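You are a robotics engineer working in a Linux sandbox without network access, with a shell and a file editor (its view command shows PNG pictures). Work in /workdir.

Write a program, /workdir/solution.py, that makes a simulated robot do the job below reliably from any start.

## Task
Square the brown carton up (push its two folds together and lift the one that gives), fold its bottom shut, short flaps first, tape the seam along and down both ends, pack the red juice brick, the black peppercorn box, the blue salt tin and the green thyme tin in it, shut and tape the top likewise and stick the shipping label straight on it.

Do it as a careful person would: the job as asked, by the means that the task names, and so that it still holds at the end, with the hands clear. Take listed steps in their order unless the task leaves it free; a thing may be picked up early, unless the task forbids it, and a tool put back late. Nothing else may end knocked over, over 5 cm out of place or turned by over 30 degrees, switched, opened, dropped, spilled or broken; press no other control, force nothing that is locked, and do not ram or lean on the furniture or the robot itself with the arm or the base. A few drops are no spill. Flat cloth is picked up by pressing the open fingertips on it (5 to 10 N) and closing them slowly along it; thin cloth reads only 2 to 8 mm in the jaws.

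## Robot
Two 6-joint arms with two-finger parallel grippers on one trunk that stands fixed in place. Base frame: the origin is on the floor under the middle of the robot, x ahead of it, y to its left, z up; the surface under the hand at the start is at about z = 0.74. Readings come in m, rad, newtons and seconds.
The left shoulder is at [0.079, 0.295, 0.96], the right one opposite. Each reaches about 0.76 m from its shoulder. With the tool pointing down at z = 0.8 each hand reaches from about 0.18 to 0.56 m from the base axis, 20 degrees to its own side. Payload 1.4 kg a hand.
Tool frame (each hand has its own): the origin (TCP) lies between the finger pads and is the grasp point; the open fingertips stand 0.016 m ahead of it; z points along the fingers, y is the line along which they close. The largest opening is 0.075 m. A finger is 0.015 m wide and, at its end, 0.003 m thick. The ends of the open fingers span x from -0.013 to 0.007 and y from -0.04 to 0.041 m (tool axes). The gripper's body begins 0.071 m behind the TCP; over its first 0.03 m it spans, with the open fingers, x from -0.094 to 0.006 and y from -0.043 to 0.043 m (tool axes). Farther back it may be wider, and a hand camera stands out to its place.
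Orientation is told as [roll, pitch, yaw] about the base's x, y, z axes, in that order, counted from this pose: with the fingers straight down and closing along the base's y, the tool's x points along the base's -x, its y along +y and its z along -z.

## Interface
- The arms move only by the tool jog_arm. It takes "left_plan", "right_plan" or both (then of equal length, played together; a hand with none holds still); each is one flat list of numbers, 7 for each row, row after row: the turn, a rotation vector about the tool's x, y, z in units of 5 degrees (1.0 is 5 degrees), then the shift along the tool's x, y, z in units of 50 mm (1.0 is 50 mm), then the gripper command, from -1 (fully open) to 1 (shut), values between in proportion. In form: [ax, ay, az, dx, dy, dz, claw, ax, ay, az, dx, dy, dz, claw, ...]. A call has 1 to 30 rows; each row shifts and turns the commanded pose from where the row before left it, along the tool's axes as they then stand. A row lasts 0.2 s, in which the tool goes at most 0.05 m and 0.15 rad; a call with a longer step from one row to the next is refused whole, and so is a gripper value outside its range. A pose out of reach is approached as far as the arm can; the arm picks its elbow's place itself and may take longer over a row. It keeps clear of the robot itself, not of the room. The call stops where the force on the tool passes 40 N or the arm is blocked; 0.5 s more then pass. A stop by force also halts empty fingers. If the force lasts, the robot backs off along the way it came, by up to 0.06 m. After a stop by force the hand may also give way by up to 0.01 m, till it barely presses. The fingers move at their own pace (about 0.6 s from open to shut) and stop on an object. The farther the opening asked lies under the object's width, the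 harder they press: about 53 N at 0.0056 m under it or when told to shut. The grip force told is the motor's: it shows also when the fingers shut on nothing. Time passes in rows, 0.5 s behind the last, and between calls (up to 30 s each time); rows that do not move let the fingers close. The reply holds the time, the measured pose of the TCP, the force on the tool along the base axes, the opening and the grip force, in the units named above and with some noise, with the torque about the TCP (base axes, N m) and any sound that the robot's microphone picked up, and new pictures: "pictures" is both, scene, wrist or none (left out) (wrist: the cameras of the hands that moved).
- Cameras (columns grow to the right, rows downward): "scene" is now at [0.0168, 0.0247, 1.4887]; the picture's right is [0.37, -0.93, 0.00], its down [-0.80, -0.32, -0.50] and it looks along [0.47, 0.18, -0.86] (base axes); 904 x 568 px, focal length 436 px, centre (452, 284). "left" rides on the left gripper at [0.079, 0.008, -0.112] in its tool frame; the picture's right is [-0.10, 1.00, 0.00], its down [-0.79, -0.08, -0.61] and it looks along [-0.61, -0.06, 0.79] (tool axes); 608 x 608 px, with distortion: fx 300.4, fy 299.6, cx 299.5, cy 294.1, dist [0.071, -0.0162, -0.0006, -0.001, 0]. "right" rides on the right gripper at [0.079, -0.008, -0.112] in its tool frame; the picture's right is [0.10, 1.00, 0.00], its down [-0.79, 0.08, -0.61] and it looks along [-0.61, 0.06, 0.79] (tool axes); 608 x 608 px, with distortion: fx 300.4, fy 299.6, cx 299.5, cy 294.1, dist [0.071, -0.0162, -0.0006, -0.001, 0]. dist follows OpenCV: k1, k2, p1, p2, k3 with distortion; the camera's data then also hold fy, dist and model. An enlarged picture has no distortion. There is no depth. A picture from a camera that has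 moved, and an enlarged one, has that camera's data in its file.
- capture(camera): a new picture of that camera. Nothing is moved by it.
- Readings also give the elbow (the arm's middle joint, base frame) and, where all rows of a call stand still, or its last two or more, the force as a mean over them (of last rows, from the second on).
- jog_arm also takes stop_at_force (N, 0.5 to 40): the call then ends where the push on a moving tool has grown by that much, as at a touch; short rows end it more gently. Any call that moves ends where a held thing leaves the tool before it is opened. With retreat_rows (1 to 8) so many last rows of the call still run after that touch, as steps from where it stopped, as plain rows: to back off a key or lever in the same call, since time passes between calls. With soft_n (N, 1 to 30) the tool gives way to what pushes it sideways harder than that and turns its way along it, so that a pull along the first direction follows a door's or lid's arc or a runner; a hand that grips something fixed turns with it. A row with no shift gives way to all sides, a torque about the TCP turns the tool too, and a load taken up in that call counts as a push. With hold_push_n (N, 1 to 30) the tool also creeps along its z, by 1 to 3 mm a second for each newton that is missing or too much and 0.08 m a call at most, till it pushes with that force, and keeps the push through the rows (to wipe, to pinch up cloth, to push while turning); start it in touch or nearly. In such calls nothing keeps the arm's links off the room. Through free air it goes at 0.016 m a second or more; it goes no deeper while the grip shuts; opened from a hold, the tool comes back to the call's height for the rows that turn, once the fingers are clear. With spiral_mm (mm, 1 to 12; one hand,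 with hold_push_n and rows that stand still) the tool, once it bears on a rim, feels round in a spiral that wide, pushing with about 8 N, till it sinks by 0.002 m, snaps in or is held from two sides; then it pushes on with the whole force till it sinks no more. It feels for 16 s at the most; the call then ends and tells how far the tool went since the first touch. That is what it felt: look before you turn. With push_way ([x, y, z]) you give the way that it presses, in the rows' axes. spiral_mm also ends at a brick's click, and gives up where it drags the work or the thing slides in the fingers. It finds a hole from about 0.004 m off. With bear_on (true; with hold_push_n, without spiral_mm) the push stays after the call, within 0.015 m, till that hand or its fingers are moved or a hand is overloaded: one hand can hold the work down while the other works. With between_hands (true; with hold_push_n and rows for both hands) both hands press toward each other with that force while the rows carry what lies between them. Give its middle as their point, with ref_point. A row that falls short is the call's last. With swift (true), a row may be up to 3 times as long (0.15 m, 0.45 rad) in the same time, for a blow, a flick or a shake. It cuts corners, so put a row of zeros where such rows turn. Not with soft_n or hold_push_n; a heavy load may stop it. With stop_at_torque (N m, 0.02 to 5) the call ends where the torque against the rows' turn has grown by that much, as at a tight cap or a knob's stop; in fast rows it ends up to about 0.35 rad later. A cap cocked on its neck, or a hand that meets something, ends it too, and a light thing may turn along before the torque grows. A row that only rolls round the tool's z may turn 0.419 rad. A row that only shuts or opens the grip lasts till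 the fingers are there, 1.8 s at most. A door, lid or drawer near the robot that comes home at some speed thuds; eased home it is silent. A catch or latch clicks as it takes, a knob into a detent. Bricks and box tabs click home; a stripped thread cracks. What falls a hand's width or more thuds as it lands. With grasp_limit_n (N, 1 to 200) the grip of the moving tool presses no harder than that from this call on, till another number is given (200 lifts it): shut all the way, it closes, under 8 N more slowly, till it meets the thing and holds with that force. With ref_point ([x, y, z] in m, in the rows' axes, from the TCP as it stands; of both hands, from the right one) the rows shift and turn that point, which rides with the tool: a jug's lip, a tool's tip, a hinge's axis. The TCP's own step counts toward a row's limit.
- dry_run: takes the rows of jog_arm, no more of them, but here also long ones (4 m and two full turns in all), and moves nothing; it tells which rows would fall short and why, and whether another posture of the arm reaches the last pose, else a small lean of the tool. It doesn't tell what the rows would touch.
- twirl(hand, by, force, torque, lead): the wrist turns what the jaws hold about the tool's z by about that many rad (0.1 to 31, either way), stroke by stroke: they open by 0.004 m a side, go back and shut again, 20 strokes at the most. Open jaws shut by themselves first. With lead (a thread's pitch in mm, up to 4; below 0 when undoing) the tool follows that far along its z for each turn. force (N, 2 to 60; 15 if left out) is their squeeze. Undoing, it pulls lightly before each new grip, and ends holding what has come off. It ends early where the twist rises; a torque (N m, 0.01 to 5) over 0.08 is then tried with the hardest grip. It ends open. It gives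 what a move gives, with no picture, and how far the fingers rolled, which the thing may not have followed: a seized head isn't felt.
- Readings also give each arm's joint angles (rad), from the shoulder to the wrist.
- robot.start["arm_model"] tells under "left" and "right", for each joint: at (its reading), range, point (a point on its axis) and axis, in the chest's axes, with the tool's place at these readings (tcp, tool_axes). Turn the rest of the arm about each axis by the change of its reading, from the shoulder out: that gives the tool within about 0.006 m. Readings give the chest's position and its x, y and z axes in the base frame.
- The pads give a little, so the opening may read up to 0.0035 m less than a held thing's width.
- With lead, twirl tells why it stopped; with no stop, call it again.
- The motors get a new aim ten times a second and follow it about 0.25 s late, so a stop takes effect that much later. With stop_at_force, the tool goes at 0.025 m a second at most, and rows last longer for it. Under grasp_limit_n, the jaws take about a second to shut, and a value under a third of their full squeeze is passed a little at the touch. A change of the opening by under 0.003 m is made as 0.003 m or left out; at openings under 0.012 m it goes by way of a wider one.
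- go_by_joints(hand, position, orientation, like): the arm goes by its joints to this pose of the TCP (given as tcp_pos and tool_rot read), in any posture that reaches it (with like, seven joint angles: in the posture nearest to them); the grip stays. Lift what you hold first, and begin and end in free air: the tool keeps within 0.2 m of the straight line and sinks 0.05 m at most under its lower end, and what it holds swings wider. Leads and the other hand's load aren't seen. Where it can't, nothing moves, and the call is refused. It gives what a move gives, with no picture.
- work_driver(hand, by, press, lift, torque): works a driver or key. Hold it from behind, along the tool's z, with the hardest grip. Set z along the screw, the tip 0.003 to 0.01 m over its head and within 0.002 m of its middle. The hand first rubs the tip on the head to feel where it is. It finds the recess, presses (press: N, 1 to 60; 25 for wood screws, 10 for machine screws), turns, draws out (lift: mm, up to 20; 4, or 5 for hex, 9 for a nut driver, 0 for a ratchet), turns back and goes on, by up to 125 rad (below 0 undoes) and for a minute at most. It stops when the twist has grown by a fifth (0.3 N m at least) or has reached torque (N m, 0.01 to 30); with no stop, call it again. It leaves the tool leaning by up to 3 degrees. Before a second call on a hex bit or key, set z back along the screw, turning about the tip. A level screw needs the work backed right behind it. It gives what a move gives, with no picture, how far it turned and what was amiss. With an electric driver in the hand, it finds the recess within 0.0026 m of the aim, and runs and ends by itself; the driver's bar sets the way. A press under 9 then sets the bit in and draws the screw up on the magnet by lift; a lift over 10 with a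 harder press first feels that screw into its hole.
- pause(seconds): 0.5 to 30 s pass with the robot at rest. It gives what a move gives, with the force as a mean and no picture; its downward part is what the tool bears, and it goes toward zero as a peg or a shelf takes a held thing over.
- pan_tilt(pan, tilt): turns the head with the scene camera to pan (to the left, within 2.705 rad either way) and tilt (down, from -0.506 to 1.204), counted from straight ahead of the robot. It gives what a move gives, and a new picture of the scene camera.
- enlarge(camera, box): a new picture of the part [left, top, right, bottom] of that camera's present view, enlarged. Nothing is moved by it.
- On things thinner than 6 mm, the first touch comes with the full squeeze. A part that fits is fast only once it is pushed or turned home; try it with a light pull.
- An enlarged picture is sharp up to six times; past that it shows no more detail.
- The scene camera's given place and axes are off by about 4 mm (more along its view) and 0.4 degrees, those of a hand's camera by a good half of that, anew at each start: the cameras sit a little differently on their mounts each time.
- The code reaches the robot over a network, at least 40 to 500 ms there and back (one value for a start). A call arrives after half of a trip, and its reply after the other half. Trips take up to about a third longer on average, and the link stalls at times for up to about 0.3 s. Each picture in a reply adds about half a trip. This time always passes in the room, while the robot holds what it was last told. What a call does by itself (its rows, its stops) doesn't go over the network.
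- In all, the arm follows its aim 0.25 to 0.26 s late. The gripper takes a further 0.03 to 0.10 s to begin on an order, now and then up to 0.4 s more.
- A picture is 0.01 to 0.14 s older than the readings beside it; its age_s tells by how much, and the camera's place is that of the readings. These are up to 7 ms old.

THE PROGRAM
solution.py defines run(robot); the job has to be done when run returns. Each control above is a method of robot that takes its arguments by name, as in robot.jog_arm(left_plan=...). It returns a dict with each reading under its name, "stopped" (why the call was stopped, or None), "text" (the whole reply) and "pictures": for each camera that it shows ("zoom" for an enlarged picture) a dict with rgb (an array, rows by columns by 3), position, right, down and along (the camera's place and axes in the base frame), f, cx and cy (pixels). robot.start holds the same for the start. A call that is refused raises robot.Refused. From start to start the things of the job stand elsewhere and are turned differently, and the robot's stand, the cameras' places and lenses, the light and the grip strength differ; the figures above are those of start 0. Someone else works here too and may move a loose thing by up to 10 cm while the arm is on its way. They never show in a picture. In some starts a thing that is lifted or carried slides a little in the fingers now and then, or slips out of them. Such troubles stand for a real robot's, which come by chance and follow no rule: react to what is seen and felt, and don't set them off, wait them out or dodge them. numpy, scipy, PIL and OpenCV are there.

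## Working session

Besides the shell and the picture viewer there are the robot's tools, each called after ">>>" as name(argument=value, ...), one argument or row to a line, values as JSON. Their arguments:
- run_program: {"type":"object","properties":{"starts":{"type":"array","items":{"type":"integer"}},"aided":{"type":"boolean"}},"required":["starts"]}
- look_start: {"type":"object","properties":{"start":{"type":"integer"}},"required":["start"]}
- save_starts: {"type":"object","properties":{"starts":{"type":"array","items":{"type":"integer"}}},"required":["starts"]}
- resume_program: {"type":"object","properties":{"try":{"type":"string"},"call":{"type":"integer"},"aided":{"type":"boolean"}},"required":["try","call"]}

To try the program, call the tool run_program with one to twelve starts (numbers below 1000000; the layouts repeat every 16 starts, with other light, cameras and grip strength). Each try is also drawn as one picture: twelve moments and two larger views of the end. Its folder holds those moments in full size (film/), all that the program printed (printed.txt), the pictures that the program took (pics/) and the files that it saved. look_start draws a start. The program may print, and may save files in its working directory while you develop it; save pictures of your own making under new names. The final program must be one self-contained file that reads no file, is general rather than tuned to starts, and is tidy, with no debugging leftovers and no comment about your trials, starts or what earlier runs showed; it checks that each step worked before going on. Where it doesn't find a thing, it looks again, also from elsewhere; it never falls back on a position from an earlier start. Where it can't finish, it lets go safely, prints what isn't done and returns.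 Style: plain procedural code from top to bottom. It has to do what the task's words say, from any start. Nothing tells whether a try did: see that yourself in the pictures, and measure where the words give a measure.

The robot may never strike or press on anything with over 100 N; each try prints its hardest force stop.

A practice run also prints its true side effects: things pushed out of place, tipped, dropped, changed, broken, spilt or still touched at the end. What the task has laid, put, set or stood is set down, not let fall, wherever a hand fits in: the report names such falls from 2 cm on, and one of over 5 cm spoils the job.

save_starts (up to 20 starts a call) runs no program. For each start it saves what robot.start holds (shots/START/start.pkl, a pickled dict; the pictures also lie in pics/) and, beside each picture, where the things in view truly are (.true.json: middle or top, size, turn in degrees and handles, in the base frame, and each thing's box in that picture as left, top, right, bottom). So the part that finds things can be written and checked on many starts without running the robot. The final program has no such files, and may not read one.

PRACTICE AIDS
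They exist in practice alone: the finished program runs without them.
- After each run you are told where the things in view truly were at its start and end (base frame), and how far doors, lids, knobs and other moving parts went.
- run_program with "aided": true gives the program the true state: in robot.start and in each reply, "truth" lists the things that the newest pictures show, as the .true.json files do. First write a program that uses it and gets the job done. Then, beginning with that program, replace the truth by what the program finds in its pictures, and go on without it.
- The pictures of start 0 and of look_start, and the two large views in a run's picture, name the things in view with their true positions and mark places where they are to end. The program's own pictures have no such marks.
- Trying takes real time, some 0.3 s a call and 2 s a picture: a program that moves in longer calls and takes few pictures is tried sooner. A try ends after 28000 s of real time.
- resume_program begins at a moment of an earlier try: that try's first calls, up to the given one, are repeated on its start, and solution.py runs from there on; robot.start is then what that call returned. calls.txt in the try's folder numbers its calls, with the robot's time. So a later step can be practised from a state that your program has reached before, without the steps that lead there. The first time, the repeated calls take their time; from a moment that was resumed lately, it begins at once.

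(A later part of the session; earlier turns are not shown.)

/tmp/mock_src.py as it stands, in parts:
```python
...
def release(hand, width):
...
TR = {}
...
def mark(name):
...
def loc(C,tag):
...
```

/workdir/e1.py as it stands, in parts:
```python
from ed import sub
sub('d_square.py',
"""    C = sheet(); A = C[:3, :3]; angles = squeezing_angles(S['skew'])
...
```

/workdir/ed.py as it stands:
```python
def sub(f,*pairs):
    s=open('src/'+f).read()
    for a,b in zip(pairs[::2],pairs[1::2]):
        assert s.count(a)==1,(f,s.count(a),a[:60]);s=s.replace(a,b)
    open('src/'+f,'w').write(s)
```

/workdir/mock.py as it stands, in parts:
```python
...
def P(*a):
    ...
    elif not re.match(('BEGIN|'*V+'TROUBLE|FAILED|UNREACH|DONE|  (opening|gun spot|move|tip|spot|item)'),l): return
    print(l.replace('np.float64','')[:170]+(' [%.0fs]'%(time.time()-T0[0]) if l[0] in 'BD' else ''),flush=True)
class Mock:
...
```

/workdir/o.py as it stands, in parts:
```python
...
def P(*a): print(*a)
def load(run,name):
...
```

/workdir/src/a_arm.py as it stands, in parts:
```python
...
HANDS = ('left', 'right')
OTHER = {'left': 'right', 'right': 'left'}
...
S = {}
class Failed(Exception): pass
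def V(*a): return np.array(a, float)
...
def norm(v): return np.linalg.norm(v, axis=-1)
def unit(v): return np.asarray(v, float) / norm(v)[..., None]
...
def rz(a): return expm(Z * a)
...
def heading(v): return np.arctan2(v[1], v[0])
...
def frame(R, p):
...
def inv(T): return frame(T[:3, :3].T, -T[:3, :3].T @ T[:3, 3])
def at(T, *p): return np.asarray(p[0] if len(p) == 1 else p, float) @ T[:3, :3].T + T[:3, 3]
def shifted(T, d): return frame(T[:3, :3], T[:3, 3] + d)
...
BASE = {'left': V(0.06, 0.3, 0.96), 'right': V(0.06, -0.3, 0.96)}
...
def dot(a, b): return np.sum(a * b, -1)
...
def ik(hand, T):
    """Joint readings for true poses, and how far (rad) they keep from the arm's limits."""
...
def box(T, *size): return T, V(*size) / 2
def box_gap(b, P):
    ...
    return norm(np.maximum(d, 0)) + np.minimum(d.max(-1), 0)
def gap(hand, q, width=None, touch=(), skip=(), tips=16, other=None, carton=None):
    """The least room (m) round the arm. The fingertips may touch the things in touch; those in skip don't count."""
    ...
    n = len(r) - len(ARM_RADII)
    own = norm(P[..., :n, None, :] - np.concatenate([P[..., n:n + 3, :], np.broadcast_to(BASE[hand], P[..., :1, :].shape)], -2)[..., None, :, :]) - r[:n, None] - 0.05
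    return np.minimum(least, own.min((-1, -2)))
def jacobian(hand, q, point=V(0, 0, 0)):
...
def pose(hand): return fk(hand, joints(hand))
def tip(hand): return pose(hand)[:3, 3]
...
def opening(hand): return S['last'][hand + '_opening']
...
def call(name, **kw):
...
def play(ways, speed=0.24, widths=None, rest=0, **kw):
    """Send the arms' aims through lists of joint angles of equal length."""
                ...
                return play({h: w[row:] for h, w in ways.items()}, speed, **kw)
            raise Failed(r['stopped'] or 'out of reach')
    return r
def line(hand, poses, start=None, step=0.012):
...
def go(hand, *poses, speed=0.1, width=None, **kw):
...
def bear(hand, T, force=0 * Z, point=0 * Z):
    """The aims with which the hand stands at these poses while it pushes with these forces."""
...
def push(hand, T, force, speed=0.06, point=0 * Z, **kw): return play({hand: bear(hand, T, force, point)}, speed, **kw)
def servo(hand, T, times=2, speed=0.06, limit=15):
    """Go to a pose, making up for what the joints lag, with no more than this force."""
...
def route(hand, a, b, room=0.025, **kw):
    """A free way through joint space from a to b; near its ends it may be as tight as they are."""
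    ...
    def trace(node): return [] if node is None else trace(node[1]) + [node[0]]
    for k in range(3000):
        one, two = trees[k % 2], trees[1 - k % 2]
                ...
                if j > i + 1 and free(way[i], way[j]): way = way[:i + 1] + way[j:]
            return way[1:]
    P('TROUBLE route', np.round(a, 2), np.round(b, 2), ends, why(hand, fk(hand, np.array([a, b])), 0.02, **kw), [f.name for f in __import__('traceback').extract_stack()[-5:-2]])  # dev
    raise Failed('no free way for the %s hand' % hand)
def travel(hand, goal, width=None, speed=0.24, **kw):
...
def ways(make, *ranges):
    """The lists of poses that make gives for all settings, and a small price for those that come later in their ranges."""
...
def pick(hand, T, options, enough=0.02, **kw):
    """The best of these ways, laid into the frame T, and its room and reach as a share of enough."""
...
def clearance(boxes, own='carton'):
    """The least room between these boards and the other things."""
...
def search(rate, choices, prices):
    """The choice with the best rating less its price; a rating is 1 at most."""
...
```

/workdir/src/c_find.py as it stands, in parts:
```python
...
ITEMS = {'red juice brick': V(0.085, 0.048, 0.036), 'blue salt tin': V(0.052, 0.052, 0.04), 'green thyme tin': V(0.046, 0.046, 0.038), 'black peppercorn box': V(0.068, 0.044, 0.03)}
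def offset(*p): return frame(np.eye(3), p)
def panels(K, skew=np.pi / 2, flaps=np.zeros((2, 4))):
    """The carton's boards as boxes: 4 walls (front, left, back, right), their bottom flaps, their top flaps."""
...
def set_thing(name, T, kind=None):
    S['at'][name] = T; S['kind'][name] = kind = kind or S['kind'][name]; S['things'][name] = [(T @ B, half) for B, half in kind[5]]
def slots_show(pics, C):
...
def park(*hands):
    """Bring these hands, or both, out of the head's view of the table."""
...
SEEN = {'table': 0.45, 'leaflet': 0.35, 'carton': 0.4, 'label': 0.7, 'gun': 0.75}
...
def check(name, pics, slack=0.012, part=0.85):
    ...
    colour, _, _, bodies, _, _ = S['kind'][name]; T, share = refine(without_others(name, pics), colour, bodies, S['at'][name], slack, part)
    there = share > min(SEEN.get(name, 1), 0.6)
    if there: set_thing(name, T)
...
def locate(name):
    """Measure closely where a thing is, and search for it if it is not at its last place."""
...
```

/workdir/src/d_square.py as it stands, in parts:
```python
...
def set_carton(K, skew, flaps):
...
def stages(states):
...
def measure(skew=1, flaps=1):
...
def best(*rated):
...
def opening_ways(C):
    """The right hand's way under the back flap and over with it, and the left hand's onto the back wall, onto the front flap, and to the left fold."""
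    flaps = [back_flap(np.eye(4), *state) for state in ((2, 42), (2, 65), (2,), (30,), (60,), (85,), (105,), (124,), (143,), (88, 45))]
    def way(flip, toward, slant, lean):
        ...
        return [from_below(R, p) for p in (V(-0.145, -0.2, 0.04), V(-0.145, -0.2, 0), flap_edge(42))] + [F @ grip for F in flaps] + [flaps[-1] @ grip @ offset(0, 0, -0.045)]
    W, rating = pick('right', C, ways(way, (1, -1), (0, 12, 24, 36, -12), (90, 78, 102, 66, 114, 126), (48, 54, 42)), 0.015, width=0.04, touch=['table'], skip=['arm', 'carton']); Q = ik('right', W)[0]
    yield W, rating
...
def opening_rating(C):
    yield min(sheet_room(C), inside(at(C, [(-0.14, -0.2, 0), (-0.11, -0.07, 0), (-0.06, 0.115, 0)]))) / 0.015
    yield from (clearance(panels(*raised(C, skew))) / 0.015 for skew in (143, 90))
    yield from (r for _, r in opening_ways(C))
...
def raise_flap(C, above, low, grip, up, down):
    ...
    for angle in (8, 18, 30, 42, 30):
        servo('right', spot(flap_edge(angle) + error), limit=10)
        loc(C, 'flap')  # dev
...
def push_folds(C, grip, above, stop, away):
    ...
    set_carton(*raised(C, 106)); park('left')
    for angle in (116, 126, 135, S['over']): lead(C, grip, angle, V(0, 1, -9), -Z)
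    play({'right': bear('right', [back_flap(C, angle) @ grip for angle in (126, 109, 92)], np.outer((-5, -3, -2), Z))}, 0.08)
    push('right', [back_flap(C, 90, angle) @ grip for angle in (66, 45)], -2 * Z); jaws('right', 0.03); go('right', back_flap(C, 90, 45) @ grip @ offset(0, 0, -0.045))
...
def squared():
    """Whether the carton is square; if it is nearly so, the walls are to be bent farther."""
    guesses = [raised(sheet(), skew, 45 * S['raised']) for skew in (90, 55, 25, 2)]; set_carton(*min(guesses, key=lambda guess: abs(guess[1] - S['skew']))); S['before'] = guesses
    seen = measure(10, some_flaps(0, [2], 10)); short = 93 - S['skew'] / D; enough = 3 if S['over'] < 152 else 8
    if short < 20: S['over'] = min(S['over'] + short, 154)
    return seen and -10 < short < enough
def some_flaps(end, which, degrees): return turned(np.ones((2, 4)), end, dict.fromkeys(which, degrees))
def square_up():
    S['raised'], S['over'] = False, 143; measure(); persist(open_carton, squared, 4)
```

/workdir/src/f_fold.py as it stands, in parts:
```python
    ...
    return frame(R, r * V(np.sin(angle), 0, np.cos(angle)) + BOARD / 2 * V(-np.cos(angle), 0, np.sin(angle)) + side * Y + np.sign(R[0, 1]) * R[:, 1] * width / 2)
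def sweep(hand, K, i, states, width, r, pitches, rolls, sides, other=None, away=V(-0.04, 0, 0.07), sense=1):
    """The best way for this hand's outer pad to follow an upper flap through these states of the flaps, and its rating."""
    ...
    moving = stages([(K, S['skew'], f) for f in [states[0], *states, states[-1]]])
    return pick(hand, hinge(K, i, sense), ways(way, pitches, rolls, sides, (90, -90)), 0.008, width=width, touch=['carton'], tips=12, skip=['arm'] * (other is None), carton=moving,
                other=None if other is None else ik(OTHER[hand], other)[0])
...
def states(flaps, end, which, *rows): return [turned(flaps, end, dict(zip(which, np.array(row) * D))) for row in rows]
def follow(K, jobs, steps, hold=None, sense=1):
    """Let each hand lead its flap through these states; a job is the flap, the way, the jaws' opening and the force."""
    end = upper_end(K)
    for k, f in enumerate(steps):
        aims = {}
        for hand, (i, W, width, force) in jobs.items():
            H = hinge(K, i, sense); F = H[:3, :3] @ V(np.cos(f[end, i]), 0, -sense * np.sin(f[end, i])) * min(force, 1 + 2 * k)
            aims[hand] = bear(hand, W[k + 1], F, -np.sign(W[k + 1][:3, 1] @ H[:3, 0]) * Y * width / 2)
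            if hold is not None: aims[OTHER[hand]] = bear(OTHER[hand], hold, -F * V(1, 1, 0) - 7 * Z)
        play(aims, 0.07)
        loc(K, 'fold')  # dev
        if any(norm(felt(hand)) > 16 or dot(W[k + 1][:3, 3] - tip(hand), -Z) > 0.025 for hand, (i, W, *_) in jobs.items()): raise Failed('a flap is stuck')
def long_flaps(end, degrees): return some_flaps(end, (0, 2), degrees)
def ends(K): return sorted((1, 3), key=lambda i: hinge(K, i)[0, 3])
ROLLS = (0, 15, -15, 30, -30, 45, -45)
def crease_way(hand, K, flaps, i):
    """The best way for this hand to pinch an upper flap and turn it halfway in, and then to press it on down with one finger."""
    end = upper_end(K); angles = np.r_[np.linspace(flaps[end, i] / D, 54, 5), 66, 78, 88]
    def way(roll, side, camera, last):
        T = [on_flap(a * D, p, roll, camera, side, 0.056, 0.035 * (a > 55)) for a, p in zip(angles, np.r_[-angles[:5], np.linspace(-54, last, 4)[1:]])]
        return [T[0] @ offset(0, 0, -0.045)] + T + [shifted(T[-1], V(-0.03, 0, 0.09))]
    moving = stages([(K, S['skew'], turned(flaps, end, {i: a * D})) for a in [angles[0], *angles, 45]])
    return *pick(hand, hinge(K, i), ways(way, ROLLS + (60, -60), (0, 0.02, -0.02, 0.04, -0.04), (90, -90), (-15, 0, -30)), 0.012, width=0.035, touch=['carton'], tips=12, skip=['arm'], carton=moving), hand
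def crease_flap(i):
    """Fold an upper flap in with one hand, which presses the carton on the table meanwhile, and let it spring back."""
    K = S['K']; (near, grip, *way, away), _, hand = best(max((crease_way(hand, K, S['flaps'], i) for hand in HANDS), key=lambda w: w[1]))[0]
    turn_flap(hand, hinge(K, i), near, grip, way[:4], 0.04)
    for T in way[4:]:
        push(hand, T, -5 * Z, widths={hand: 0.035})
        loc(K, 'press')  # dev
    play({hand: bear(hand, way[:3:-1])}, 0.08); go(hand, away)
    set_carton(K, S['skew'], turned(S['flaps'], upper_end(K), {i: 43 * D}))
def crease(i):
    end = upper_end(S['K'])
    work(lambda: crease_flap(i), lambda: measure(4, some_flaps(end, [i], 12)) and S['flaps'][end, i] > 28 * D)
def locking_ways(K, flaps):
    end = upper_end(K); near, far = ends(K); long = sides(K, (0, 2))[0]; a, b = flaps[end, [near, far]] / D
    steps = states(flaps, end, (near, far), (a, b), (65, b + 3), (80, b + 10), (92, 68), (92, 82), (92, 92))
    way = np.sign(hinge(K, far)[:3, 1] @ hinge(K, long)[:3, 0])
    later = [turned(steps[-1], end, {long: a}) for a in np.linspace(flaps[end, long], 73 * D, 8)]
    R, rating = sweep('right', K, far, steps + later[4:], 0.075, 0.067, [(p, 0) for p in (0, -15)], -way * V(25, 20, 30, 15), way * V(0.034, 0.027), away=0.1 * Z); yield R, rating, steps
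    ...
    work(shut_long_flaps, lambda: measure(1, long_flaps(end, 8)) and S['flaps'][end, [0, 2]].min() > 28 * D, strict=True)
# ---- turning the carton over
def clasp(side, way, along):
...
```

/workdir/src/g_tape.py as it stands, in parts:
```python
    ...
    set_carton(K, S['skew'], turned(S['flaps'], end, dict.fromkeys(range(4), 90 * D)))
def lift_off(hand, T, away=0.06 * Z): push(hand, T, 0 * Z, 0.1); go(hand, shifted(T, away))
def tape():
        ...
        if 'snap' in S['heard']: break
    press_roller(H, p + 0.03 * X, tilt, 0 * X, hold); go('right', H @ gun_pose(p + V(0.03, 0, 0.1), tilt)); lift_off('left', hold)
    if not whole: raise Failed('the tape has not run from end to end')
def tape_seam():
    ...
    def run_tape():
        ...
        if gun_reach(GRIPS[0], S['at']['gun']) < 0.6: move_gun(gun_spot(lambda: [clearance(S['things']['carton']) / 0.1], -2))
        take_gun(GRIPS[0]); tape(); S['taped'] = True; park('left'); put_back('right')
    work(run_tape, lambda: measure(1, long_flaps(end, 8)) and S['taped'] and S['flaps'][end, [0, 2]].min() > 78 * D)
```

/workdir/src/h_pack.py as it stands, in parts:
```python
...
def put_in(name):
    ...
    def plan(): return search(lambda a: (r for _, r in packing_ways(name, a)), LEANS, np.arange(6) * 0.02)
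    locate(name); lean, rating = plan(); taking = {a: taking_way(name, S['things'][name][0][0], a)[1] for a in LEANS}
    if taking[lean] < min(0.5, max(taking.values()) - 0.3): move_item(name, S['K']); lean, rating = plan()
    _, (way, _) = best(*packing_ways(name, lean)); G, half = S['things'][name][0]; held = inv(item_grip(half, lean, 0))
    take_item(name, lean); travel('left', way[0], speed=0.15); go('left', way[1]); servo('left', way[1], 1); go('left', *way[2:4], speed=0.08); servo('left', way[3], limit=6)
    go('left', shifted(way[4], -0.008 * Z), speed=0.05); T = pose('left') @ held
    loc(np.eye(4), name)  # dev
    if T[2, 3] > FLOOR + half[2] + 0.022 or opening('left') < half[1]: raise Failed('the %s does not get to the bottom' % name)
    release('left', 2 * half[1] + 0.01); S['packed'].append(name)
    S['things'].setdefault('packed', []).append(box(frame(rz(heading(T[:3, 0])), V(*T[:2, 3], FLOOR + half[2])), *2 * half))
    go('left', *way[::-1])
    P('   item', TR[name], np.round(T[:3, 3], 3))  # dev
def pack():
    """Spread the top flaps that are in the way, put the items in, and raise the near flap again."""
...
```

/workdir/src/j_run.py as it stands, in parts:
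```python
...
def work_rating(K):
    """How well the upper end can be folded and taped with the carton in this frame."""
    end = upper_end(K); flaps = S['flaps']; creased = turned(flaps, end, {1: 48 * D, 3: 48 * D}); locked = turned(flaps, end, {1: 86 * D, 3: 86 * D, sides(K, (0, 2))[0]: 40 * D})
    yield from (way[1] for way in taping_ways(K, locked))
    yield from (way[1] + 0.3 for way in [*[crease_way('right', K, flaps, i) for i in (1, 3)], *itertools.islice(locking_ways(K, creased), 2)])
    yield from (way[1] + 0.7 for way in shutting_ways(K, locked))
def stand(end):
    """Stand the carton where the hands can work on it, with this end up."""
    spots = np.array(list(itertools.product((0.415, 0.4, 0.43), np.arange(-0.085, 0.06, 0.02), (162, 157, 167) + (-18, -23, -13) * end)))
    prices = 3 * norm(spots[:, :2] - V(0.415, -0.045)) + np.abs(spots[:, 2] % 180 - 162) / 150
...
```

```bash
cd /workdir && cat > /tmp/e.py <<'EOF'
from ed import sub
sub('a_arm.py',
"""    own = norm(P[..., :n, None, :] - np.concatenate([P[..., n:n + 3, :], np.broadcast_to(BASE[hand], P[..., :1, :].shape)], -2)[..., None, :, :]) - r[:n, None] - 0.05
    return np.minimum(least, own.min((-1, -2)))""",
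"""    own = norm(P[..., :n, None, :] - P[..., None, n:n + 3, :]) - r[:n, None] - 0.05; shoulders = norm(P[..., :n, None, :] - np.array(list(BASE.values()))) - r[:n, None] - 0.068
    return np.min([least, own.min((-1, -2)), shoulders.min((-1, -2)), (box_gap(BODY, P) - r).min(-1)], 0)""",
"def gap(hand,", "BODY = box(frame(np.eye(3), (0, 0, 0.8)), 0.318, 0.86, 0.19)\ndef gap(hand,",
"""            raise Failed(r['stopped'] or 'out of reach')
""","""            short = re.search(r'short by ([\\d.]+) m and ([\\d.]+) rad', r['text'])
            if r['stopped'] or not short or float(short[1]) > 0.006 or float(short[2]) > 0.15: raise Failed(r['stopped'] or 'out of reach')
            return play({h: w[row + 1:] for h, w in ways.items()}, speed, **kw) if row + 1 < len(times) else r
""",
"    for k in range(3000):","    for k in range(1200):",
"""            return way[1:]
""","""            return way[1:]
    if room > 0.005: return route(hand, a, b, room / 2.5, **kw)
""")
sub('c_find.py',
"    S['at'][name] = T; S['kind'][name] = kind = kind or S['kind'][name]; S['things']","    S['kind'][name] = kind = kind or S['kind'][name]; S['at'][name] = T = T if len(kind[4]) > 1 else offset(*T[:3, 3]); S['things']",
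"share > min(SEEN.get(name, 1), 0.6)","share > min(SEEN.get(name, 1), 0.6, part + 0.08)")
sub('d_square.py',
"(124,), (143,), (88, 45))","(120,), (135,), (88, 45))","(48, 54, 42)), 0.015","(48, 54)), 0.015","for skew in (143, 90)","for skew in (135, 90)",
"servo('right', spot(flap_edge(angle) + error), limit=10)","servo('right', spot(flap_edge(angle) + error + min(angle, 18) * 0.0004 * X), limit=10)",
"for angle in (116, 126, 135, S['over']): lead(C, grip, angle, V(0, 1, -9), -Z)\n","for angle in (116, 126, 133): lead(C, grip, angle, V(0, 1, -9), -Z)\n    call('pause', seconds=25)\n",
'''"""Whether the carton is square; if it is nearly so, the walls are to be bent farther."""''','''"""Whether the carton is about square, whichever state a try has left it in."""''',
"""    seen = measure(10, some_flaps(0, [2], 10)); short = 93 - S['skew'] / D; enough = 3 if S['over'] < 152 else 8
    if short < 20: S['over'] = min(S['over'] + short, 154)
    return seen and -10 < short < enough""","""    return measure(10, some_flaps(0, [2], 10)) and 81 * D < S['skew'] < 103 * D""",
"S['raised'], S['over'] = False, 143;","S['raised'] = False;",
"def some_flaps(end, which, degrees): return turned(np.ones((2, 4)), end, dict.fromkeys(which, degrees))",
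"def some_flaps(end, which, degrees): return turned(np.ones((2, 4)), end, {i: degrees if i in which else 3 for i in range(4)})")
s=open('src/f_fold.py').read()
a=s.index('def follow(');b=s.index('# ---- turning the carton over')
s=s[:a]+'''def follow(K, jobs, steps, hold=None, sense=1):
    """Let each hand lead its flap through these states, harder while it lags; a job is the flap, the way, the jaws' opening and the force."""
    end = upper_end(K)
    for k, f in enumerate(steps):
        inward = {hand: hinge(K, i, sense)[:3, :3] @ V(np.cos(f[end, i]), 0, -sense * np.sin(f[end, i])) for hand, (i, *_) in jobs.items()}; more = dict.fromkeys(jobs, 0)
        for _ in range(4):
            aims = {}
            for hand, (i, W, width, force) in jobs.items():
                F = inward[hand] * (min(force, 1 + 2 * k) + more[hand]); aims[hand] = bear(hand, W[k + 1], F, -np.sign(W[k + 1][:3, 1] @ inward[hand]) * Y * width / 2)
                if hold is not None: aims[OTHER[hand]] = bear(OTHER[hand], hold, -F * V(1, 1, 0) - 7 * Z)
            play(aims, 0.07)
            loc(K, 'fold')  # dev
            lags = {hand: dot(W[k + 1][:3, 3] - tip(hand), inward[hand]) for hand, (_, W, *_) in jobs.items()}
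            if max(lags.values()) < 0.012: break
            more = {hand: more[hand] + 3 * (lags[hand] > 0.012) for hand in jobs}
        if max(lags.values()) > 0.02: raise Failed('a flap is stuck')
def long_flaps(end, degrees): return some_flaps(end, (0, 2), degrees)
def ends(K): return sorted((1, 3), key=lambda i: hinge(K, i)[0, 3])
ROLLS = (0, 15, -15, 30, -30, 45, -45)
def crease_way(hand, K, flaps, i, other=None):
    """The best way for this hand to pinch an upper flap and turn it halfway in, and then to press it on down with one finger."""
    end = upper_end(K); angles = np.r_[np.linspace(min(flaps[end, i] / D, 45), 54, 5 + 3 * (flaps[end, i] < -20 * D)), 66, 78, 88]
    def way(roll, side, camera, last):
        T = [on_flap(a * D, p, roll, camera, side, 0.056, 0.035 * (a > 55)) for a, p in zip(angles, np.r_[-angles[:-3], np.linspace(-54, last, 4)[1:]])]
        return [T[0] @ offset(0, 0, -0.045)] + T + [shifted(T[-1], V(-0.03, 0, 0.09))]
    yielding = turned(flaps, end, {k: 80 * D for k in (0, 2) if flaps[end, k] > 20 * D})
    moving = stages([(K, S['skew'], turned(yielding, end, {i: a * D})) for a in [angles[0], *angles, 45]])
    options = ways(way, ROLLS + (60, -60), V(0, 1, -1, 2, -2) * (0.02 if i % 2 else 0.038), (90, -90), (-15, 0, -30))
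    return *pick(hand, hinge(K, i), options, 0.012, width=0.035, touch=['carton'], tips=12, skip=['arm'] * (other is None), other=other, carton=moving), hand
def crease_ways(K, flaps, i): return max((crease_way(hand, K, flaps, i) for hand in HANDS), key=lambda w: w[1])
def turn_flap(hand, i, way, lever):
    """Pinch an upper flap and turn it halfway in, pressing the carton on the table meanwhile."""
    travel(hand, way[0], 0.04); go(hand, way[1], speed=0.06); servo(hand, way[1], limit=4); grab_flap(hand)
    for T in way[2:-4]:
        push(hand, T, -7 * Z, point=at(inv(T), at(hinge(S['K'], i), lever, 0, 0)))
        loc(S['K'], 'turn')  # dev
def press_flap(hand, i, way):
    """Open the jaws, press the flap on down with the outer finger, and let it spring back."""
    for T in way[-4:-1]:
        for force in (5, 9, 13):
            push(hand, T, -force * Z, widths={hand: 0.035})
            loc(S['K'], 'press')  # dev
            if tip(hand)[2] - T[2, 3] < 0.01: break
    play({hand: bear(hand, way[-2:-5:-1])}, 0.08); go(hand, way[-1])
    set_carton(S['K'], S['skew'], turned(S['flaps'], upper_end(S['K']), {i: 43 * D}))
def crease(i):
    """Fold an upper flap in with one hand, so that it stays about half shut."""
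    end = upper_end(S['K'])
    def crease_flap():
        way, _, hand = best(crease_ways(S['K'], S['flaps'], i))[0]
        turn_flap(hand, i, way, 0.04 if i % 2 else 0.06); press_flap(hand, i, way)
    work(crease_flap, lambda: measure(4, some_flaps(end, [i], 12)) and S['flaps'][end, i] > 28 * D)
def locking_ways(K, flaps):
    """The right hand's way down with the far short flap, and the left hand's with the near one and with the left long flap."""
    end = upper_end(K); near, far = ends(K); long = sides(K, (0, 2))[0]; a, b = flaps[end, [near, far]] / D
    steps = states(flaps, end, (near, far), (a, b), (65, b + 3), (80, b + 10), (92, 68), (92, 82), (92, 92))
    way = np.sign(hinge(K, far)[:3, 1] @ hinge(K, long)[:3, 0]); later = states(steps[-1], end, [long], [20], [40], [60])
    R, rating = sweep('right', K, far, steps + later, 0.075, 0.067, [(p, 0) for p in (0, -15)], -way * V(20, 25, 15), way * V(0.034, 0.028), away=0.1 * Z, room=0.004); yield R, rating, steps
    L, rating = sweep('left', K, near, steps, 0.03, 0.05, [(p, p) for p in (45, 55, 35)], ROLLS, way * V(0.012, 0.022), R[4:7]); yield L, rating, steps
    yield crease_way('left', K, steps[-1], long, ik('right', R[-2:])[0])
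def lock_short_flaps():
    """Hold both short flaps down with the right hand's open fingers, and fold the left long flap over them."""
    K = S['K']; end = upper_end(K); near, far = ends(K); long = sides(K, (0, 2))[0]
    (R, _, steps), (L, _, _), (M, _, _) = best(*locking_ways(K, S['flaps']))
    travel('right', R[0], 0.075); travel('left', L[0], 0.03); servo('right', R[1])
    follow(K, {'left': (near, L, 0.03, 5), 'right': (far, R, 0.075, 3)}, steps)
    push('right', R[-2], -4 * Z); go('left', L[-1]); set_carton(K, S['skew'], steps[-1])
    loc(K, 'held')  # dev
    turn_flap('left', long, M, 0.02); go('right', R[-1]); set_carton(K, S['skew'], turned(S['flaps'], end, {long: 54 * D, near: 86 * D, far: 86 * D})); park('right')
    press_flap('left', long, M)
def shut_end():
    """Fold the upper end shut, short flaps first."""
    end = upper_end(S['K']); left, right = sides(S['K'], (0, 2))
    for i in ends(S['K']): crease(i)
    mark('creased%d' % end)  # dev
    work(lock_short_flaps, lambda: measure(2, some_flaps(end, [left], 10)) and S['flaps'][end, left] > 22 * D and S['flaps'][end, [1, 3]].min() > 75 * D)
    mark('locked%d' % end)  # dev
    crease(right)
'''+s[b:]
open('src/f_fold.py','w').write(s)
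sub('f_fold.py',"away=V(-0.04, 0, 0.07), sense=1):","away=V(-0.04, 0, 0.07), sense=1, room=0.008):","(90, -90)), 0.008, width=width, touch","(90, -90)), room, width=width, touch")
sub('g_tape.py',
"""    press_roller(H, p + 0.03 * X, tilt, 0 * X, hold); go('right', H @ gun_pose(p + V(0.03, 0, 0.1), tilt)); lift_off('left', hold)
""","""    S['taped'] = whole; press_roller(H, p + 0.03 * X, tilt, 0 * X, hold); go('right', H @ gun_pose(p + V(0.03, 0, 0.1), tilt)); lift_off('left', hold, (above - hold)[:3, 3])
""","tape(); S['taped'] = True; park","tape(); park","def lift_off(hand, T, away=0.06 * Z)","def lift_off(hand, T, away=0.05 * Z)")
sub('h_pack.py',
"""    locate(name); lean, rating = plan(); taking = {a: taking_way(name, S['things'][name][0][0], a)[1] for a in LEANS}
    if taking[lean] < min(0.5, max(taking.values()) - 0.3): move_item(name, S['K']); lean, rating = plan()
    _, (way, _) = best(*packing_ways(name, lean)); G, half = S['things'][name][0]; held = inv(item_grip(half, lean, 0))
    take_item(name, lean); travel('left', way[0], speed=0.15); go('left', way[1]); servo('left', way[1], 1); go('left', *way[2:4], speed=0.08); servo('left', way[3], limit=6)
    go('left', shifted(way[4], -0.008 * Z), speed=0.05); T = pose('left') @ held
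    loc(np.eye(4), name)  # dev
    if T[2, 3] > FLOOR + half[2] + 0.022 or opening('left') < half[1]: raise Failed('the %s does not get to the bottom' % name)
    release('left', 2 * half[1] + 0.01); S['packed'].append(name)
    S['things'].setdefault('packed', []).append(box(frame(rz(heading(T[:3, 0])), V(*T[:2, 3], FLOOR + half[2])), *2 * half))
    go('left', *way[::-1])
    P('   item', TR[name], np.round(T[:3, 3], 3))  # dev
""","""    def lower():
        go('left', way[1]); servo('left', way[1], 1); go('left', *way[2:4], speed=0.08); servo('left', way[3], limit=6)
        go('left', shifted(way[4], -0.008 * Z), speed=0.05); T = pose('left') @ inv(item_grip(half, lean, 0))
        loc(np.eye(4), name)  # dev
        if T[2, 3] > FLOOR + half[2] + 0.022 or opening('left') < half[1]: raise Failed('the %s does not get to the bottom' % name)
        release('left', 2 * half[1] + 0.01); S['packed'].append(name)
        S['things'].setdefault('packed', []).append(box(frame(rz(heading(T[:3, 0])), V(*T[:2, 3], FLOOR + half[2])), *2 * half))
        P('   item', TR[name], np.round(T[:3, 3], 3))  # dev
    locate(name); lean, rating = plan()
    if rating < 0.5 and rating < max(list(packing_ways(name, a))[1][1] for a in LEANS) - 0.25: move_item(name, S['K']); lean, rating = plan()
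    _, (way, _) = best(*packing_ways(name, lean)); half = S['things'][name][0][1]
    take_item(name, lean); travel('left', way[0], speed=0.15); trouble = attempt(lower)
    go('left', *[T for T in way[:0:-1] if T[2, 3] > tip('left')[2] - 0.015], way[0])
    if trouble: raise Failed(trouble)
""")
sub('j_run.py',
"""    yield from (way[1] + 0.3 for way in [*[crease_way('right', K, flaps, i) for i in (1, 3)], *itertools.islice(locking_ways(K, creased), 2)])
    yield from (way[1] + 0.7 for way in shutting_ways(K, locked))
""","""    yield from (way[1] + 0.3 for way in [*[crease_way('right', K, flaps, i) for i in (1, 3)], *locking_ways(K, creased), crease_ways(K, locked, right)])
""",
"""    end = upper_end(K); flaps = S['flaps']; creased = turned(flaps, end, {1: 48 * D, 3: 48 * D}); locked = turned(flaps, end, {1: 86 * D, 3: 86 * D, sides(K, (0, 2))[0]: 40 * D})
""","""    end = upper_end(K); left, right = sides(K, (0, 2)); flaps = turned(S['flaps'], end, {left: -47 * D})
    creased = turned(flaps, end, {1: 48 * D, 3: 48 * D}); locked = turned(flaps, end, {1: 86 * D, 3: 86 * D, left: 40 * D})
    if end: yield clearance(panels(K, S['skew'], turned(flaps, end, {left: -85 * D}))) / 0.05
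""",
"np.arange(-0.085, 0.06, 0.02)","np.arange(-0.085 + 0.04 * end, 0.06, 0.02)")
EOF
python /tmp/e.py && sh b.sh && cat > /tmp/t.py <<'EOF'
from o import *
load('092_start21','creased0'); S['quiet']=True; f0=S['flaps'].copy()
for n in ITEMS: S['things'].pop(n,None)
for end in (0,1):
  for x,y,t in ((0.415,-0.045,162),(0.40,-0.045,162),(0.43,-0.045,162),(0.415,-0.085,162),(0.415,-0.005,162),(0.415,-0.045,155),(0.415,-0.045,169)):
    S['flaps']=np.zeros((2,4)) if end==0 else turned(np.zeros((2,4)),0,dict.fromkeys(range(4),90*D)); K=standing(x,y,t*D,end); left,right=sides(K,(0,2)); near,far=ends(K)
    fl=turned(S['flaps'],end,{left:-47*D}); cr=turned(fl,end,{1:48*D,3:48*D}); lk=turned(fl,end,{1:86*D,3:86*D,left:40*D}); set_carton(K,S['skew'],fl)
    t0=time.time()
    print(end,x,y,t,np.round([w[1] for w in locking_ways(K,cr)],1),'right',[round(float(crease_way(h,K,lk,right)[1]),1) for h in HANDS],'near spread',[round(float(crease_way(h,K,turned(fl,end,{near:-55*D}),near)[1]),1) for h in HANDS] if end else '',round(time.time()-t0,1))
EOF
python /tmp/t.py
```

```text
0 0.415 -0.045 162 [ 1.   1.  -0.8] right [1.0, -0.1] near spread  0.7
0 0.4 -0.045 162 [ 1.   1.  -0.8] right [1.0, -1.7] near spread  0.7
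0 0.43 -0.045 162 [ 1.   1.  -0.8] right [1.0, -0.1] near spread  0.6
0 0.415 -0.085 162 [ 1.   1.  -0.8] right [1.0, 0.2] near spread  0.6
0 0.415 -0.005 162 [ 1.   1.  -0.8] right [1.0, -84.7] near spread  0.6
0 0.415 -0.045 155 [ 1.   1.  -0.8] right [1.0, -84.3] near spread  0.7
0 0.415 -0.045 169 [ 1.   1.  -0.8] right [1.0, 0.2] near spread  0.6
1 0.415 -0.045 162 [ 1.   1.  -0.1] right [1.0, 0.2] near spread [-83.6, -0.6] 1.1
1 0.4 -0.045 162 [ 1.   1.  -0.6] right [1.0, 0.2] near spread [-2.6, -0.9] 1.0
1 0.43 -0.045 162 [ 1.   1.  -0.1] right [1.0, 0.2] near spread [-84.0, 0.1] 1.0
1 0.415 -0.085 162 [ 1.   1.  -0.1] right [1.0, 0.2] near spread [-83.7, -0.6] 1.0
1 0.415 -0.005 162 [ 1.   1.  -0.1] right [1.0, -1.7] near spread [-84.1, -0.6] 1.1
1 0.415 -0.045 155 [ 1.   1.  -0.1] right [1.0, -1.7] near spread [-86.3, 0.2] 1.1
1 0.415 -0.045 169 [ 1.   1.  -0.9] right [1.0, 0.2] near spread [-0.7, -0.6] 1.0
```

```bash
cd /workdir && cat > /tmp/t.py <<'EOF'
from o import *
load('092_start21','creased0'); f0=S['flaps'].copy()
for n in ITEMS: S['things'].pop(n,None)
for end in (0,1):
    x,y,t=0.415,-0.045,162
    S['flaps']=np.zeros((2,4)) if end==0 else turned(np.zeros((2,4)),0,dict.fromkeys(range(4),90*D)); K=standing(x,y,t*D,end); left,right=sides(K,(0,2)); near,far=ends(K)
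    fl=turned(S['flaps'],end,{left:-47*D}); cr=turned(fl,end,{1:48*D,3:48*D}); lk=turned(fl,end,{1:86*D,3:86*D,left:40*D}); set_carton(K,S['skew'],fl)
    R=list(locking_ways(K,cr))[0][0]; sh=turned(fl,end,{1:92*D,3:92*D})
    print('alone');crease_way('left',K,sh,left)
    Q=ik('right',R[-2:-1])[0]
    for roll in (-30,-45,-60,-70):
      for cam in (90,-90):
        for side in (0.07,0.088):
            W=[hinge(K,left)@on_flap(a*D,-a,roll,cam,-side*np.sign(hinge(K,left)[0,1]),0.056,0) for a in (-47,0,30,45,54)]
            q,m=ik('left',W); print(end,roll,cam,side,np.round(W[1][:3,2],1),np.round(m,1),np.round(gap('left',q,width=0.004,other=Q,skip=list(S['things']))*1e3).astype(int))
EOF
python /tmp/t.py | sed 's/np.float64//g; s/  */ /g'
```

```text
 chose right [(0, 0), (-20.0), (0.034), 90] 0.004 {}
 chose left [(45, 45), 0, (0.012), -90] 0.008 {}
 chose left [60, (-0.076), -90, 0] -0.0097 {'carton': ((-0.01), 8)}
alone
 chose left [60, (0.0), -90, 0] -0.0105 {'carton': ((-0.011), 8)}
0 -30 90 0.07 [-0.5 0.2 -0.9] [-0.8 -0.8 -0.9 -1. -1.1] [ 71 -7 -45 -40 -19]
0 -30 90 0.088 [-0.5 0.2 -0.9] [-0.6 -0.9 -1. -1. -1.1] [ 83 -10 -47 -31 -18]
0 -30 -90 0.07 [-0.5 0.2 -0.9] [-0.8 -0.8 -1.1 -1.3 -1.4] [ 0 11 -53 -62 -58]
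0 -30 -90 0.088 [-0.5 0.2 -0.9] [-0.8 -0.7 -1. -1.1 -1.2] [ 0 10 -51 -65 -56]
0 -45 90 0.07 [-0.7 0.2 -0.7] [-1.1 -1. -1.1 -1.2 -1.3] [ 25 12 -46 -55 -46]
0 -45 90 0.088 [-0.7 0.2 -0.7] [-1.1 -1. -1.1 -1.1 -1.2] [ 24 12 -50 -53 -39]
0 -45 -90 0.07 [-0.7 0.2 -0.7] [-1. -1.1 -1.3 -1.4 -1.5] [ 15 11 -28 -51 -48]
0 -45 -90 0.088 [-0.7 0.2 -0.7] [-1. -0.9 -1.2 -1.3 -1.3] [ 16 7 -33 -44 -48]
0 -60 90 0.07 [-0.8 0.3 -0.5] [-1.2 -1.2 -1.3 -1.4 -1.5] [ 10 5 -43 -53 -46]
0 -60 90 0.088 [-0.8 0.3 -0.5] [-1.2 -1.2 -1.2 -1.2 -1.3] [ 9 1 -45 -60 -42]
0 -60 -90 0.07 [-0.8 0.3 -0.5] [-1.1 -1.3 -1.4 -1.5 -1.5] [ 6 2 -23 -42 -36]
0 -60 -90 0.088 [-0.8 0.3 -0.5] [-1.1 -1.1 -1.3 -1.3 -1.4] [ 6 2 -27 -47 -41]
0 -70 90 0.07 [-0.9 0.3 -0.3] [-1.3 -1.3 -1.4 -1.5 -1.5] [ 6 5 -40 -49 -43]
0 -70 90 0.088 [-0.9 0.3 -0.3] [-1.3 -1.3 -1.3 -1.3 -1.4] [ 6 4 -41 -53 -44]
0 -70 -90 0.07 [-0.9 0.3 -0.3] [-1.2 -1.3 -1.4 -1.5 -1.5] [-14 -12 -10 -13 -15]
0 -70 -90 0.088 [-0.9 0.3 -0.3] [-1.2 -1.2 -1.3 -1.3 -1.3] [-14 -11 -11 -15 -13]
 chose right [(0, 0), (-20.0), (0.028), 90] 0.004 {}
 chose left [(45, 45), 0, (0.022), 90] 0.008 {}
 chose left [60, (-0.076), -90, 0] -0.0011 {'table': ((0.007), 11), 'plate': ((0.007), 11), 'mast': ((0.007), 11), 'carton': ((-0.001), 8), 'leaflet': ((0.007), 11), 'label': ((0.007), 11), 'gun': ((0.007), 11), 'arm': ((0.007), 11), 'self': ((0.007), 11)}
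alone
 chose left [60, (-0.076), -90, 0] -0.0011 {'table': ((0.007), 11), 'plate': ((0.007), 11), 'mast': ((0.007), 11), 'carton': ((-0.001), 8), 'leaflet': ((0.007), 11), 'label': ((0.007), 11), 'gun': ((0.007), 11), 'arm': ((0.007), 11), 'self': ((0.007), 11)}
1 -30 90 0.07 [-0.5 0.2 -0.9] [-0.5 -0.8 -0.8 -0.9 -1. ] [ 87 -15 -60 -38 -19]
1 -30 90 0.088 [-0.5 0.2 -0.9] [-0.5 -0.8 -0.8 -0.9 -1. ] [ 96 -10 -65 -28 -22]
1 -30 -90 0.07 [-0.5 0.2 -0.9] [-0.7 -0.6 -0.9 -1.1 -1.2] [ 1 12 -58 -55 -70]
1 -30 -90 0.088 [-0.5 0.2 -0.9] [-0.7 -0.6 -0.7 -0.9 -1.1] [ 0 6 -55 -62 -62]
1 -45 90 0.07 [-0.7 0.2 -0.7] [-1. -0.9 -1. -1. -1.1] [ 38 7 -53 -67 -40]
1 -45 90 0.088 [-0.7 0.2 -0.7] [-0.8 -0.9 -1. -1. -1.1] [ 54 1 -56 -59 -36]
1 -45 -90 0.07 [-0.7 0.2 -0.7] [-0.9 -0.9 -1.1 -1.3 -1.4] [ 7 10 -43 -38 -44]
1 -45 -90 0.088 [-0.7 0.2 -0.7] [-0.9 -0.8 -1. -1.1 -1.2] [ 7 5 -47 -40 -44]
1 -60 90 0.07 [-0.8 0.3 -0.5] [-1.1 -1.1 -1.1 -1.2 -1.3] [ 19 5 -58 -59 -55]
1 -60 90 0.088 [-0.8 0.3 -0.5] [-1.1 -1.1 -1.1 -1.1 -1.2] [ 19 1 -59 -66 -55]
1 -60 -90 0.07 [-0.8 0.3 -0.5] [-1. -1.1 -1.3 -1.4 -1.4] [ 17 22 -20 -40 -50]
1 -60 -90 0.088 [-0.8 0.3 -0.5] [-1. -0.9 -1.1 -1.2 -1.3] [ 16 22 -25 -44 -51]
1 -70 90 0.07 [-0.9 0.3 -0.3] [-1.2 -1.2 -1.2 -1.3 -1.4] [ 11 11 -33 -45 -53]
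1 -70 90 0.088 [-0.9 0.3 -0.3] [-1.2 -1.2 -1.2 -1.2 -1.3] [ 12 7 -36 -38 -50]
1 -70 -90 0.07 [-0.9 0.3 -0.3] [-1.1 -1.2 -1.3 -1.4 -1.4] [ 3 4 -9 -19 -20]
1 -70 -90 0.088 [-0.9 0.3 -0.3] [-1.1 -1. -1.2 -1.2 -1.3] [ 4 5 -14 -24 -24]
```

```bash
cd /workdir && cat > /tmp/t.py <<'EOF'
from o import *
load('092_start21','creased0'); f0=S['flaps'].copy(); S['quiet']=True
for n in ITEMS: S['things'].pop(n,None)
for end in (0,):
    x,y,t=0.415,-0.045,162
    S['flaps']=np.zeros((2,4)) if end==0 else turned(np.zeros((2,4)),0,dict.fromkeys(range(4),90*D)); K=standing(x,y,t*D,end); left,right=sides(K,(0,2)); near,far=ends(K)
    fl=turned(S['flaps'],end,{left:-47*D}); cr=turned(fl,end,{1:48*D,3:48*D}); lk=turned(fl,end,{1:86*D,3:86*D,left:40*D}); set_carton(K,S['skew'],fl)
    R=list(locking_ways(K,cr))[0][0]; sh=turned(fl,end,{1:92*D,3:92*D})
    Q=ik('right',R[-2:-1])[0]; A=(-47,0,30,40,47,54)
    for roll in (45,60,75):
      for cam in (90,-90):
        for side in (-0.076,-0.09):
            W=[hinge(K,left)@on_flap(a*D,-a,roll,cam,side,0.056,0) for a in A]
            q,m=ik('left',W); mv=stages([(K,S['skew'],turned(sh,end,{left:a*D})) for a in A])
            G=np.array([gap('left',q,width=0.006,skip=['arm']+[n for n in S['things'] if n!='carton'],carton=[b],touch=['carton'],tips=12) for b in mv[:8] if b is not mv[4+left]])
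            print(roll,cam,side,np.round(m,1),np.round(gap('left',q,width=0.004,other=Q,skip=list(S['things']))*1e3).astype(int),np.round(G.min(0)*1e3).astype(int),G.argmin(0))
    print(left,right,near)
EOF
python /tmp/t.py | sed 's/np.float64//g; s/  */ /g'
```

```text
45 90 -0.076 [-0.4 -0.7 -0.7 -0.7 -0.7 -0.7] [102 60 49 49 49 49] [65 66 54 48 42 34] [2 2 5 5 5 4]
45 90 -0.09 [-0.4 -0.7 -0.7 -0.7 -0.7 -0.6] [96 69 59 59 59 55] [72 73 62 56 50 37] [2 2 5 5 5 4]
45 -90 -0.076 [0.7 1. 0.7 0.6 0.5 0.4] [102 49 20 16 10 11] [85 86 53 25 6 -7] [2 2 4 4 4 4]
45 -90 -0.09 [0.7 1. 0.7 0.5 0.5 0.4] [93 58 32 29 24 25] [87 88 56 30 14 -2] [2 2 4 4 4 4]
60 90 -0.076 [-0.2 -0.8 -1. -1. -0.9 -0.9] [85 61 50 50 50 50] [51 52 43 38 34 30] [2 2 5 5 1 1]
60 90 -0.09 [-0.2 -0.7 -1. -1.1 -1. -0.9] [79 70 60 57 53 51] [60 61 52 48 45 40] [2 5 1 1 1 1]
60 -90 -0.076 [0.5 0.8 0.6 0.5 0.4 0.3] [72 57 42 41 38 39] [72 77 58 32 13 0] [0 2 4 4 4 4]
60 -90 -0.09 [0.4 0.8 0.6 0.5 0.4 0.3] [62 66 54 54 51 46] [62 70 61 38 22 5] [0 0 0 4 4 4]
75 90 -0.076 [-0.2 -0.9 -0.8 -0.6 -0.5 -0.4] [40 60 50 44 39 33] [36 37 30 27 24 22] [2 5 1 1 1 1]
75 90 -0.09 [-0.2 -0.9 -0.8 -0.6 -0.5 -0.4] [41 56 48 42 36 31] [41 46 40 38 36 31] [0 1 1 1 1 0]
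75 -90 -0.076 [0.3 0.5 0.6 0.6 0.5 0.5] [53 54 45 46 45 46] [53 54 52 44 30 18] [0 0 0 4 4 4]
75 -90 -0.09 [0.2 0.5 0.6 0.5 0.5 0.4] [42 42 41 40 39 39] [42 42 41 40 38 29] [0 0 0 0 4 4]
2 0 1
```

```bash
cd /workdir && cat > /tmp/e.py <<'EOF'
from ed import sub
sub('f_fold.py',"options = ways(way, ROLLS + (60, -60), V(0, 1, -1, 2, -2) * (0.02 if i % 2 else 0.038), (90, -90), (-15, 0, -30))",
"options = ways(way, ROLLS + (60, -60, 70, -70), (0, 0.02, -0.02, 0.04, -0.04) if i % 2 else (0, 0.04, -0.04, 0.075, -0.075, 0.088, -0.088), (90, -90), (-15, 0, -30))")
EOF
python /tmp/e.py; cat > /tmp/t.py <<'EOF'
from o import *
load('092_start21','creased0'); S['quiet']=True; f0=S['flaps'].copy()
for n in ITEMS: S['things'].pop(n,None)
for end in (0,1):
  for x,y,t in ((0.415,-0.045,162),(0.40,-0.045,162),(0.43,-0.045,162),(0.415,-0.085,162),(0.415,-0.005,162),(0.415,-0.045,155),(0.415,-0.045,169)):
    S['flaps']=np.zeros((2,4)) if end==0 else turned(np.zeros((2,4)),0,dict.fromkeys(range(4),90*D)); K=standing(x,y,t*D,end); left,right=sides(K,(0,2)); near,far=ends(K)
    fl=turned(S['flaps'],end,{left:-47*D}); cr=turned(fl,end,{1:48*D,3:48*D}); lk=turned(fl,end,{1:86*D,3:86*D,left:40*D}); set_carton(K,S['skew'],fl)
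    t0=time.time(); S['quiet']=(x,y,t)!=(0.415,-0.045,162)
    print(end,x,y,t,np.round([w[1] for w in locking_ways(K,cr)],1),'right',round(float(crease_way('left',K,lk,right)[1]),1),'near spread',round(float(crease_way('right',K,turned(fl,end,{near:-55*D}),near)[1]),1) if end else '',round(time.time()-t0,1))
EOF
python /tmp/t.py | sed 's/np.float64//g; s/  */ /g' | cut -c1-150
```

```text
 chose right [(0, 0), (-20.0), (0.034), 90] 0.004 {}
 chose left [(45, 45), 0, (0.012), -90] 0.008 {}
 chose left [70, -0.088, -90, -30] 0.0119 {'table': ((0.012), 11), 'plate': ((0.012), 11), 'mast': ((0.012), 11), 'carton': ((0.012), 11), 'leaflet': 
 chose left [-30, 0.075, 90, -15] 0.012 {}
0 0.415 -0.045 162 [1. 1. 1.] right 1.0 near spread 0.9
0 0.4 -0.045 162 [1. 1. 0.] right 1.0 near spread 0.8
0 0.43 -0.045 162 [1. 1. 1.] right 1.0 near spread 0.7
0 0.415 -0.085 162 [1. 1. 1.] right 1.0 near spread 0.8
0 0.415 -0.005 162 [1. 1. 1.] right 1.0 near spread 0.9
0 0.415 -0.045 155 [1. 1. 1.] right 1.0 near spread 1.0
0 0.415 -0.045 169 [1. 1. 0.] right 1.0 near spread 0.8
 chose right [(0, 0), (-20.0), (0.028), 90] 0.004 {}
 chose left [(45, 45), 0, (0.022), 90] 0.008 {}
 chose left [70, -0.075, -90, -15] 0.0024 {'reach': ((0.02), 0, [-0.4, 0.0, 3.0, -1.2, -0.1, -0.8]), 'table': ((0.002), 0), 'plate': ((0.002), 0), 'ma
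 chose left [-30, 0, 90, -15] 0.012 {}
 chose right [45, 0.02, -90, -15] -0.0069 {'table': ((-0.007), 0), 'plate': ((-0.007), 0), 'mast': ((-0.007), 0), 'carton': ((-0.007), 0), 'leaflet': 
1 0.415 -0.045 162 [1. 1. 0.2] right 1.0 near spread -0.6 1.1
1 0.4 -0.045 162 [ 1. 1. -0.5] right 1.0 near spread -0.9 1.1
1 0.43 -0.045 162 [1. 1. 0.9] right 1.0 near spread 0.1 1.1
1 0.415 -0.085 162 [1. 1. 0.2] right 1.0 near spread -0.6 1.0
1 0.415 -0.005 162 [ 1. 1. -0.2] right 1.0 near spread -0.6 1.2
1 0.415 -0.045 155 [1. 1. 1.] right 1.0 near spread 0.2 1.2
1 0.415 -0.045 169 [ 1. 1. -0.7] right 1.0 near spread -0.6 1.0
```

```bash
cd /workdir && cat > /tmp/e.py <<'EOF'
from ed import sub
sub('f_fold.py',"        return [T[0] @ offset(0, 0, -0.045)] + T + [shifted(T[-1], V(-0.03, 0, 0.09))]",
"        return [shifted(T[0], 0.042 * unit(unit(T[0][:3, 3] * V(1, 0, 1)) - T[0][:3, 2] / 2))] + T + [shifted(T[-1], V(-0.02, 0, 0.075))]")
EOF
python /tmp/e.py; sed -i 's/(0.415,-0.045,169))/(0.415,-0.045,169),(0.445,-0.045,162),(0.43,-0.045,155))/' /tmp/t.py; python /tmp/t.py | sed 's/np.float64//g; s/  */ /g' | cut -c1-110
```

```text
 chose right [(0, 0), (-20.0), (0.034), 90] 0.004 {}
 chose left [(45, 45), 0, (0.012), -90] 0.008 {}
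 chose left [70, -0.088, -90, -30] 0.0119 {'table': ((0.012), 11), 'plate': ((0.012), 11), 'mast': ((0.012), 1
 chose left [-30, 0.075, 90, -15] 0.012 {}
0 0.415 -0.045 162 [1. 1. 1.] right 1.0 near spread 1.0
0 0.4 -0.045 162 [1. 1. 0.] right 1.0 near spread 0.8
0 0.43 -0.045 162 [1. 1. 1.] right 1.0 near spread 0.8
0 0.415 -0.085 162 [1. 1. 1.] right 1.0 near spread 0.8
0 0.415 -0.005 162 [1. 1. 1.] right 1.0 near spread 0.9
0 0.415 -0.045 155 [1. 1. 1.] right 1.0 near spread 1.0
0 0.415 -0.045 169 [1. 1. 0.2] right 1.0 near spread 0.8
0 0.445 -0.045 162 [1. 1. 1.] right 1.0 near spread 0.8
0 0.43 -0.045 155 [1. 1. 1.] right 1.0 near spread 0.9
 chose right [(0, 0), (-20.0), (0.028), 90] 0.004 {}
 chose left [(45, 45), 0, (0.022), 90] 0.008 {}
 chose left [70, -0.075, -90, -15] 0.012 {}
 chose left [-30, 0.04, 90, -15] 0.012 {}
 chose right [45, 0.02, -90, -15] -0.0042 {'table': ((-0.004), 0), 'plate': ((-0.004), 0), 'mast': ((-0.004), 
1 0.415 -0.045 162 [1. 1. 1.] right 1.0 near spread -0.3 1.1
1 0.4 -0.045 162 [1. 1. 0.1] right 1.0 near spread -0.9 1.2
1 0.43 -0.045 162 [1. 1. 1.] right 1.0 near spread 0.1 1.1
1 0.415 -0.085 162 [1. 1. 1.] right 1.0 near spread -0.3 1.1
1 0.415 -0.005 162 [1. 1. 1.] right 1.0 near spread -0.3 1.2
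1 0.415 -0.045 155 [1. 1. 1.] right 1.0 near spread 0.3 1.2
1 0.415 -0.045 169 [1. 1. 0.5] right 1.0 near spread -0.4 1.0
1 0.445 -0.045 162 [1. 1. 1.] right 1.0 near spread 0.1 1.1
1 0.43 -0.045 155 [1. 1. 1.] right 1.0 near spread 0.3 1.1
```

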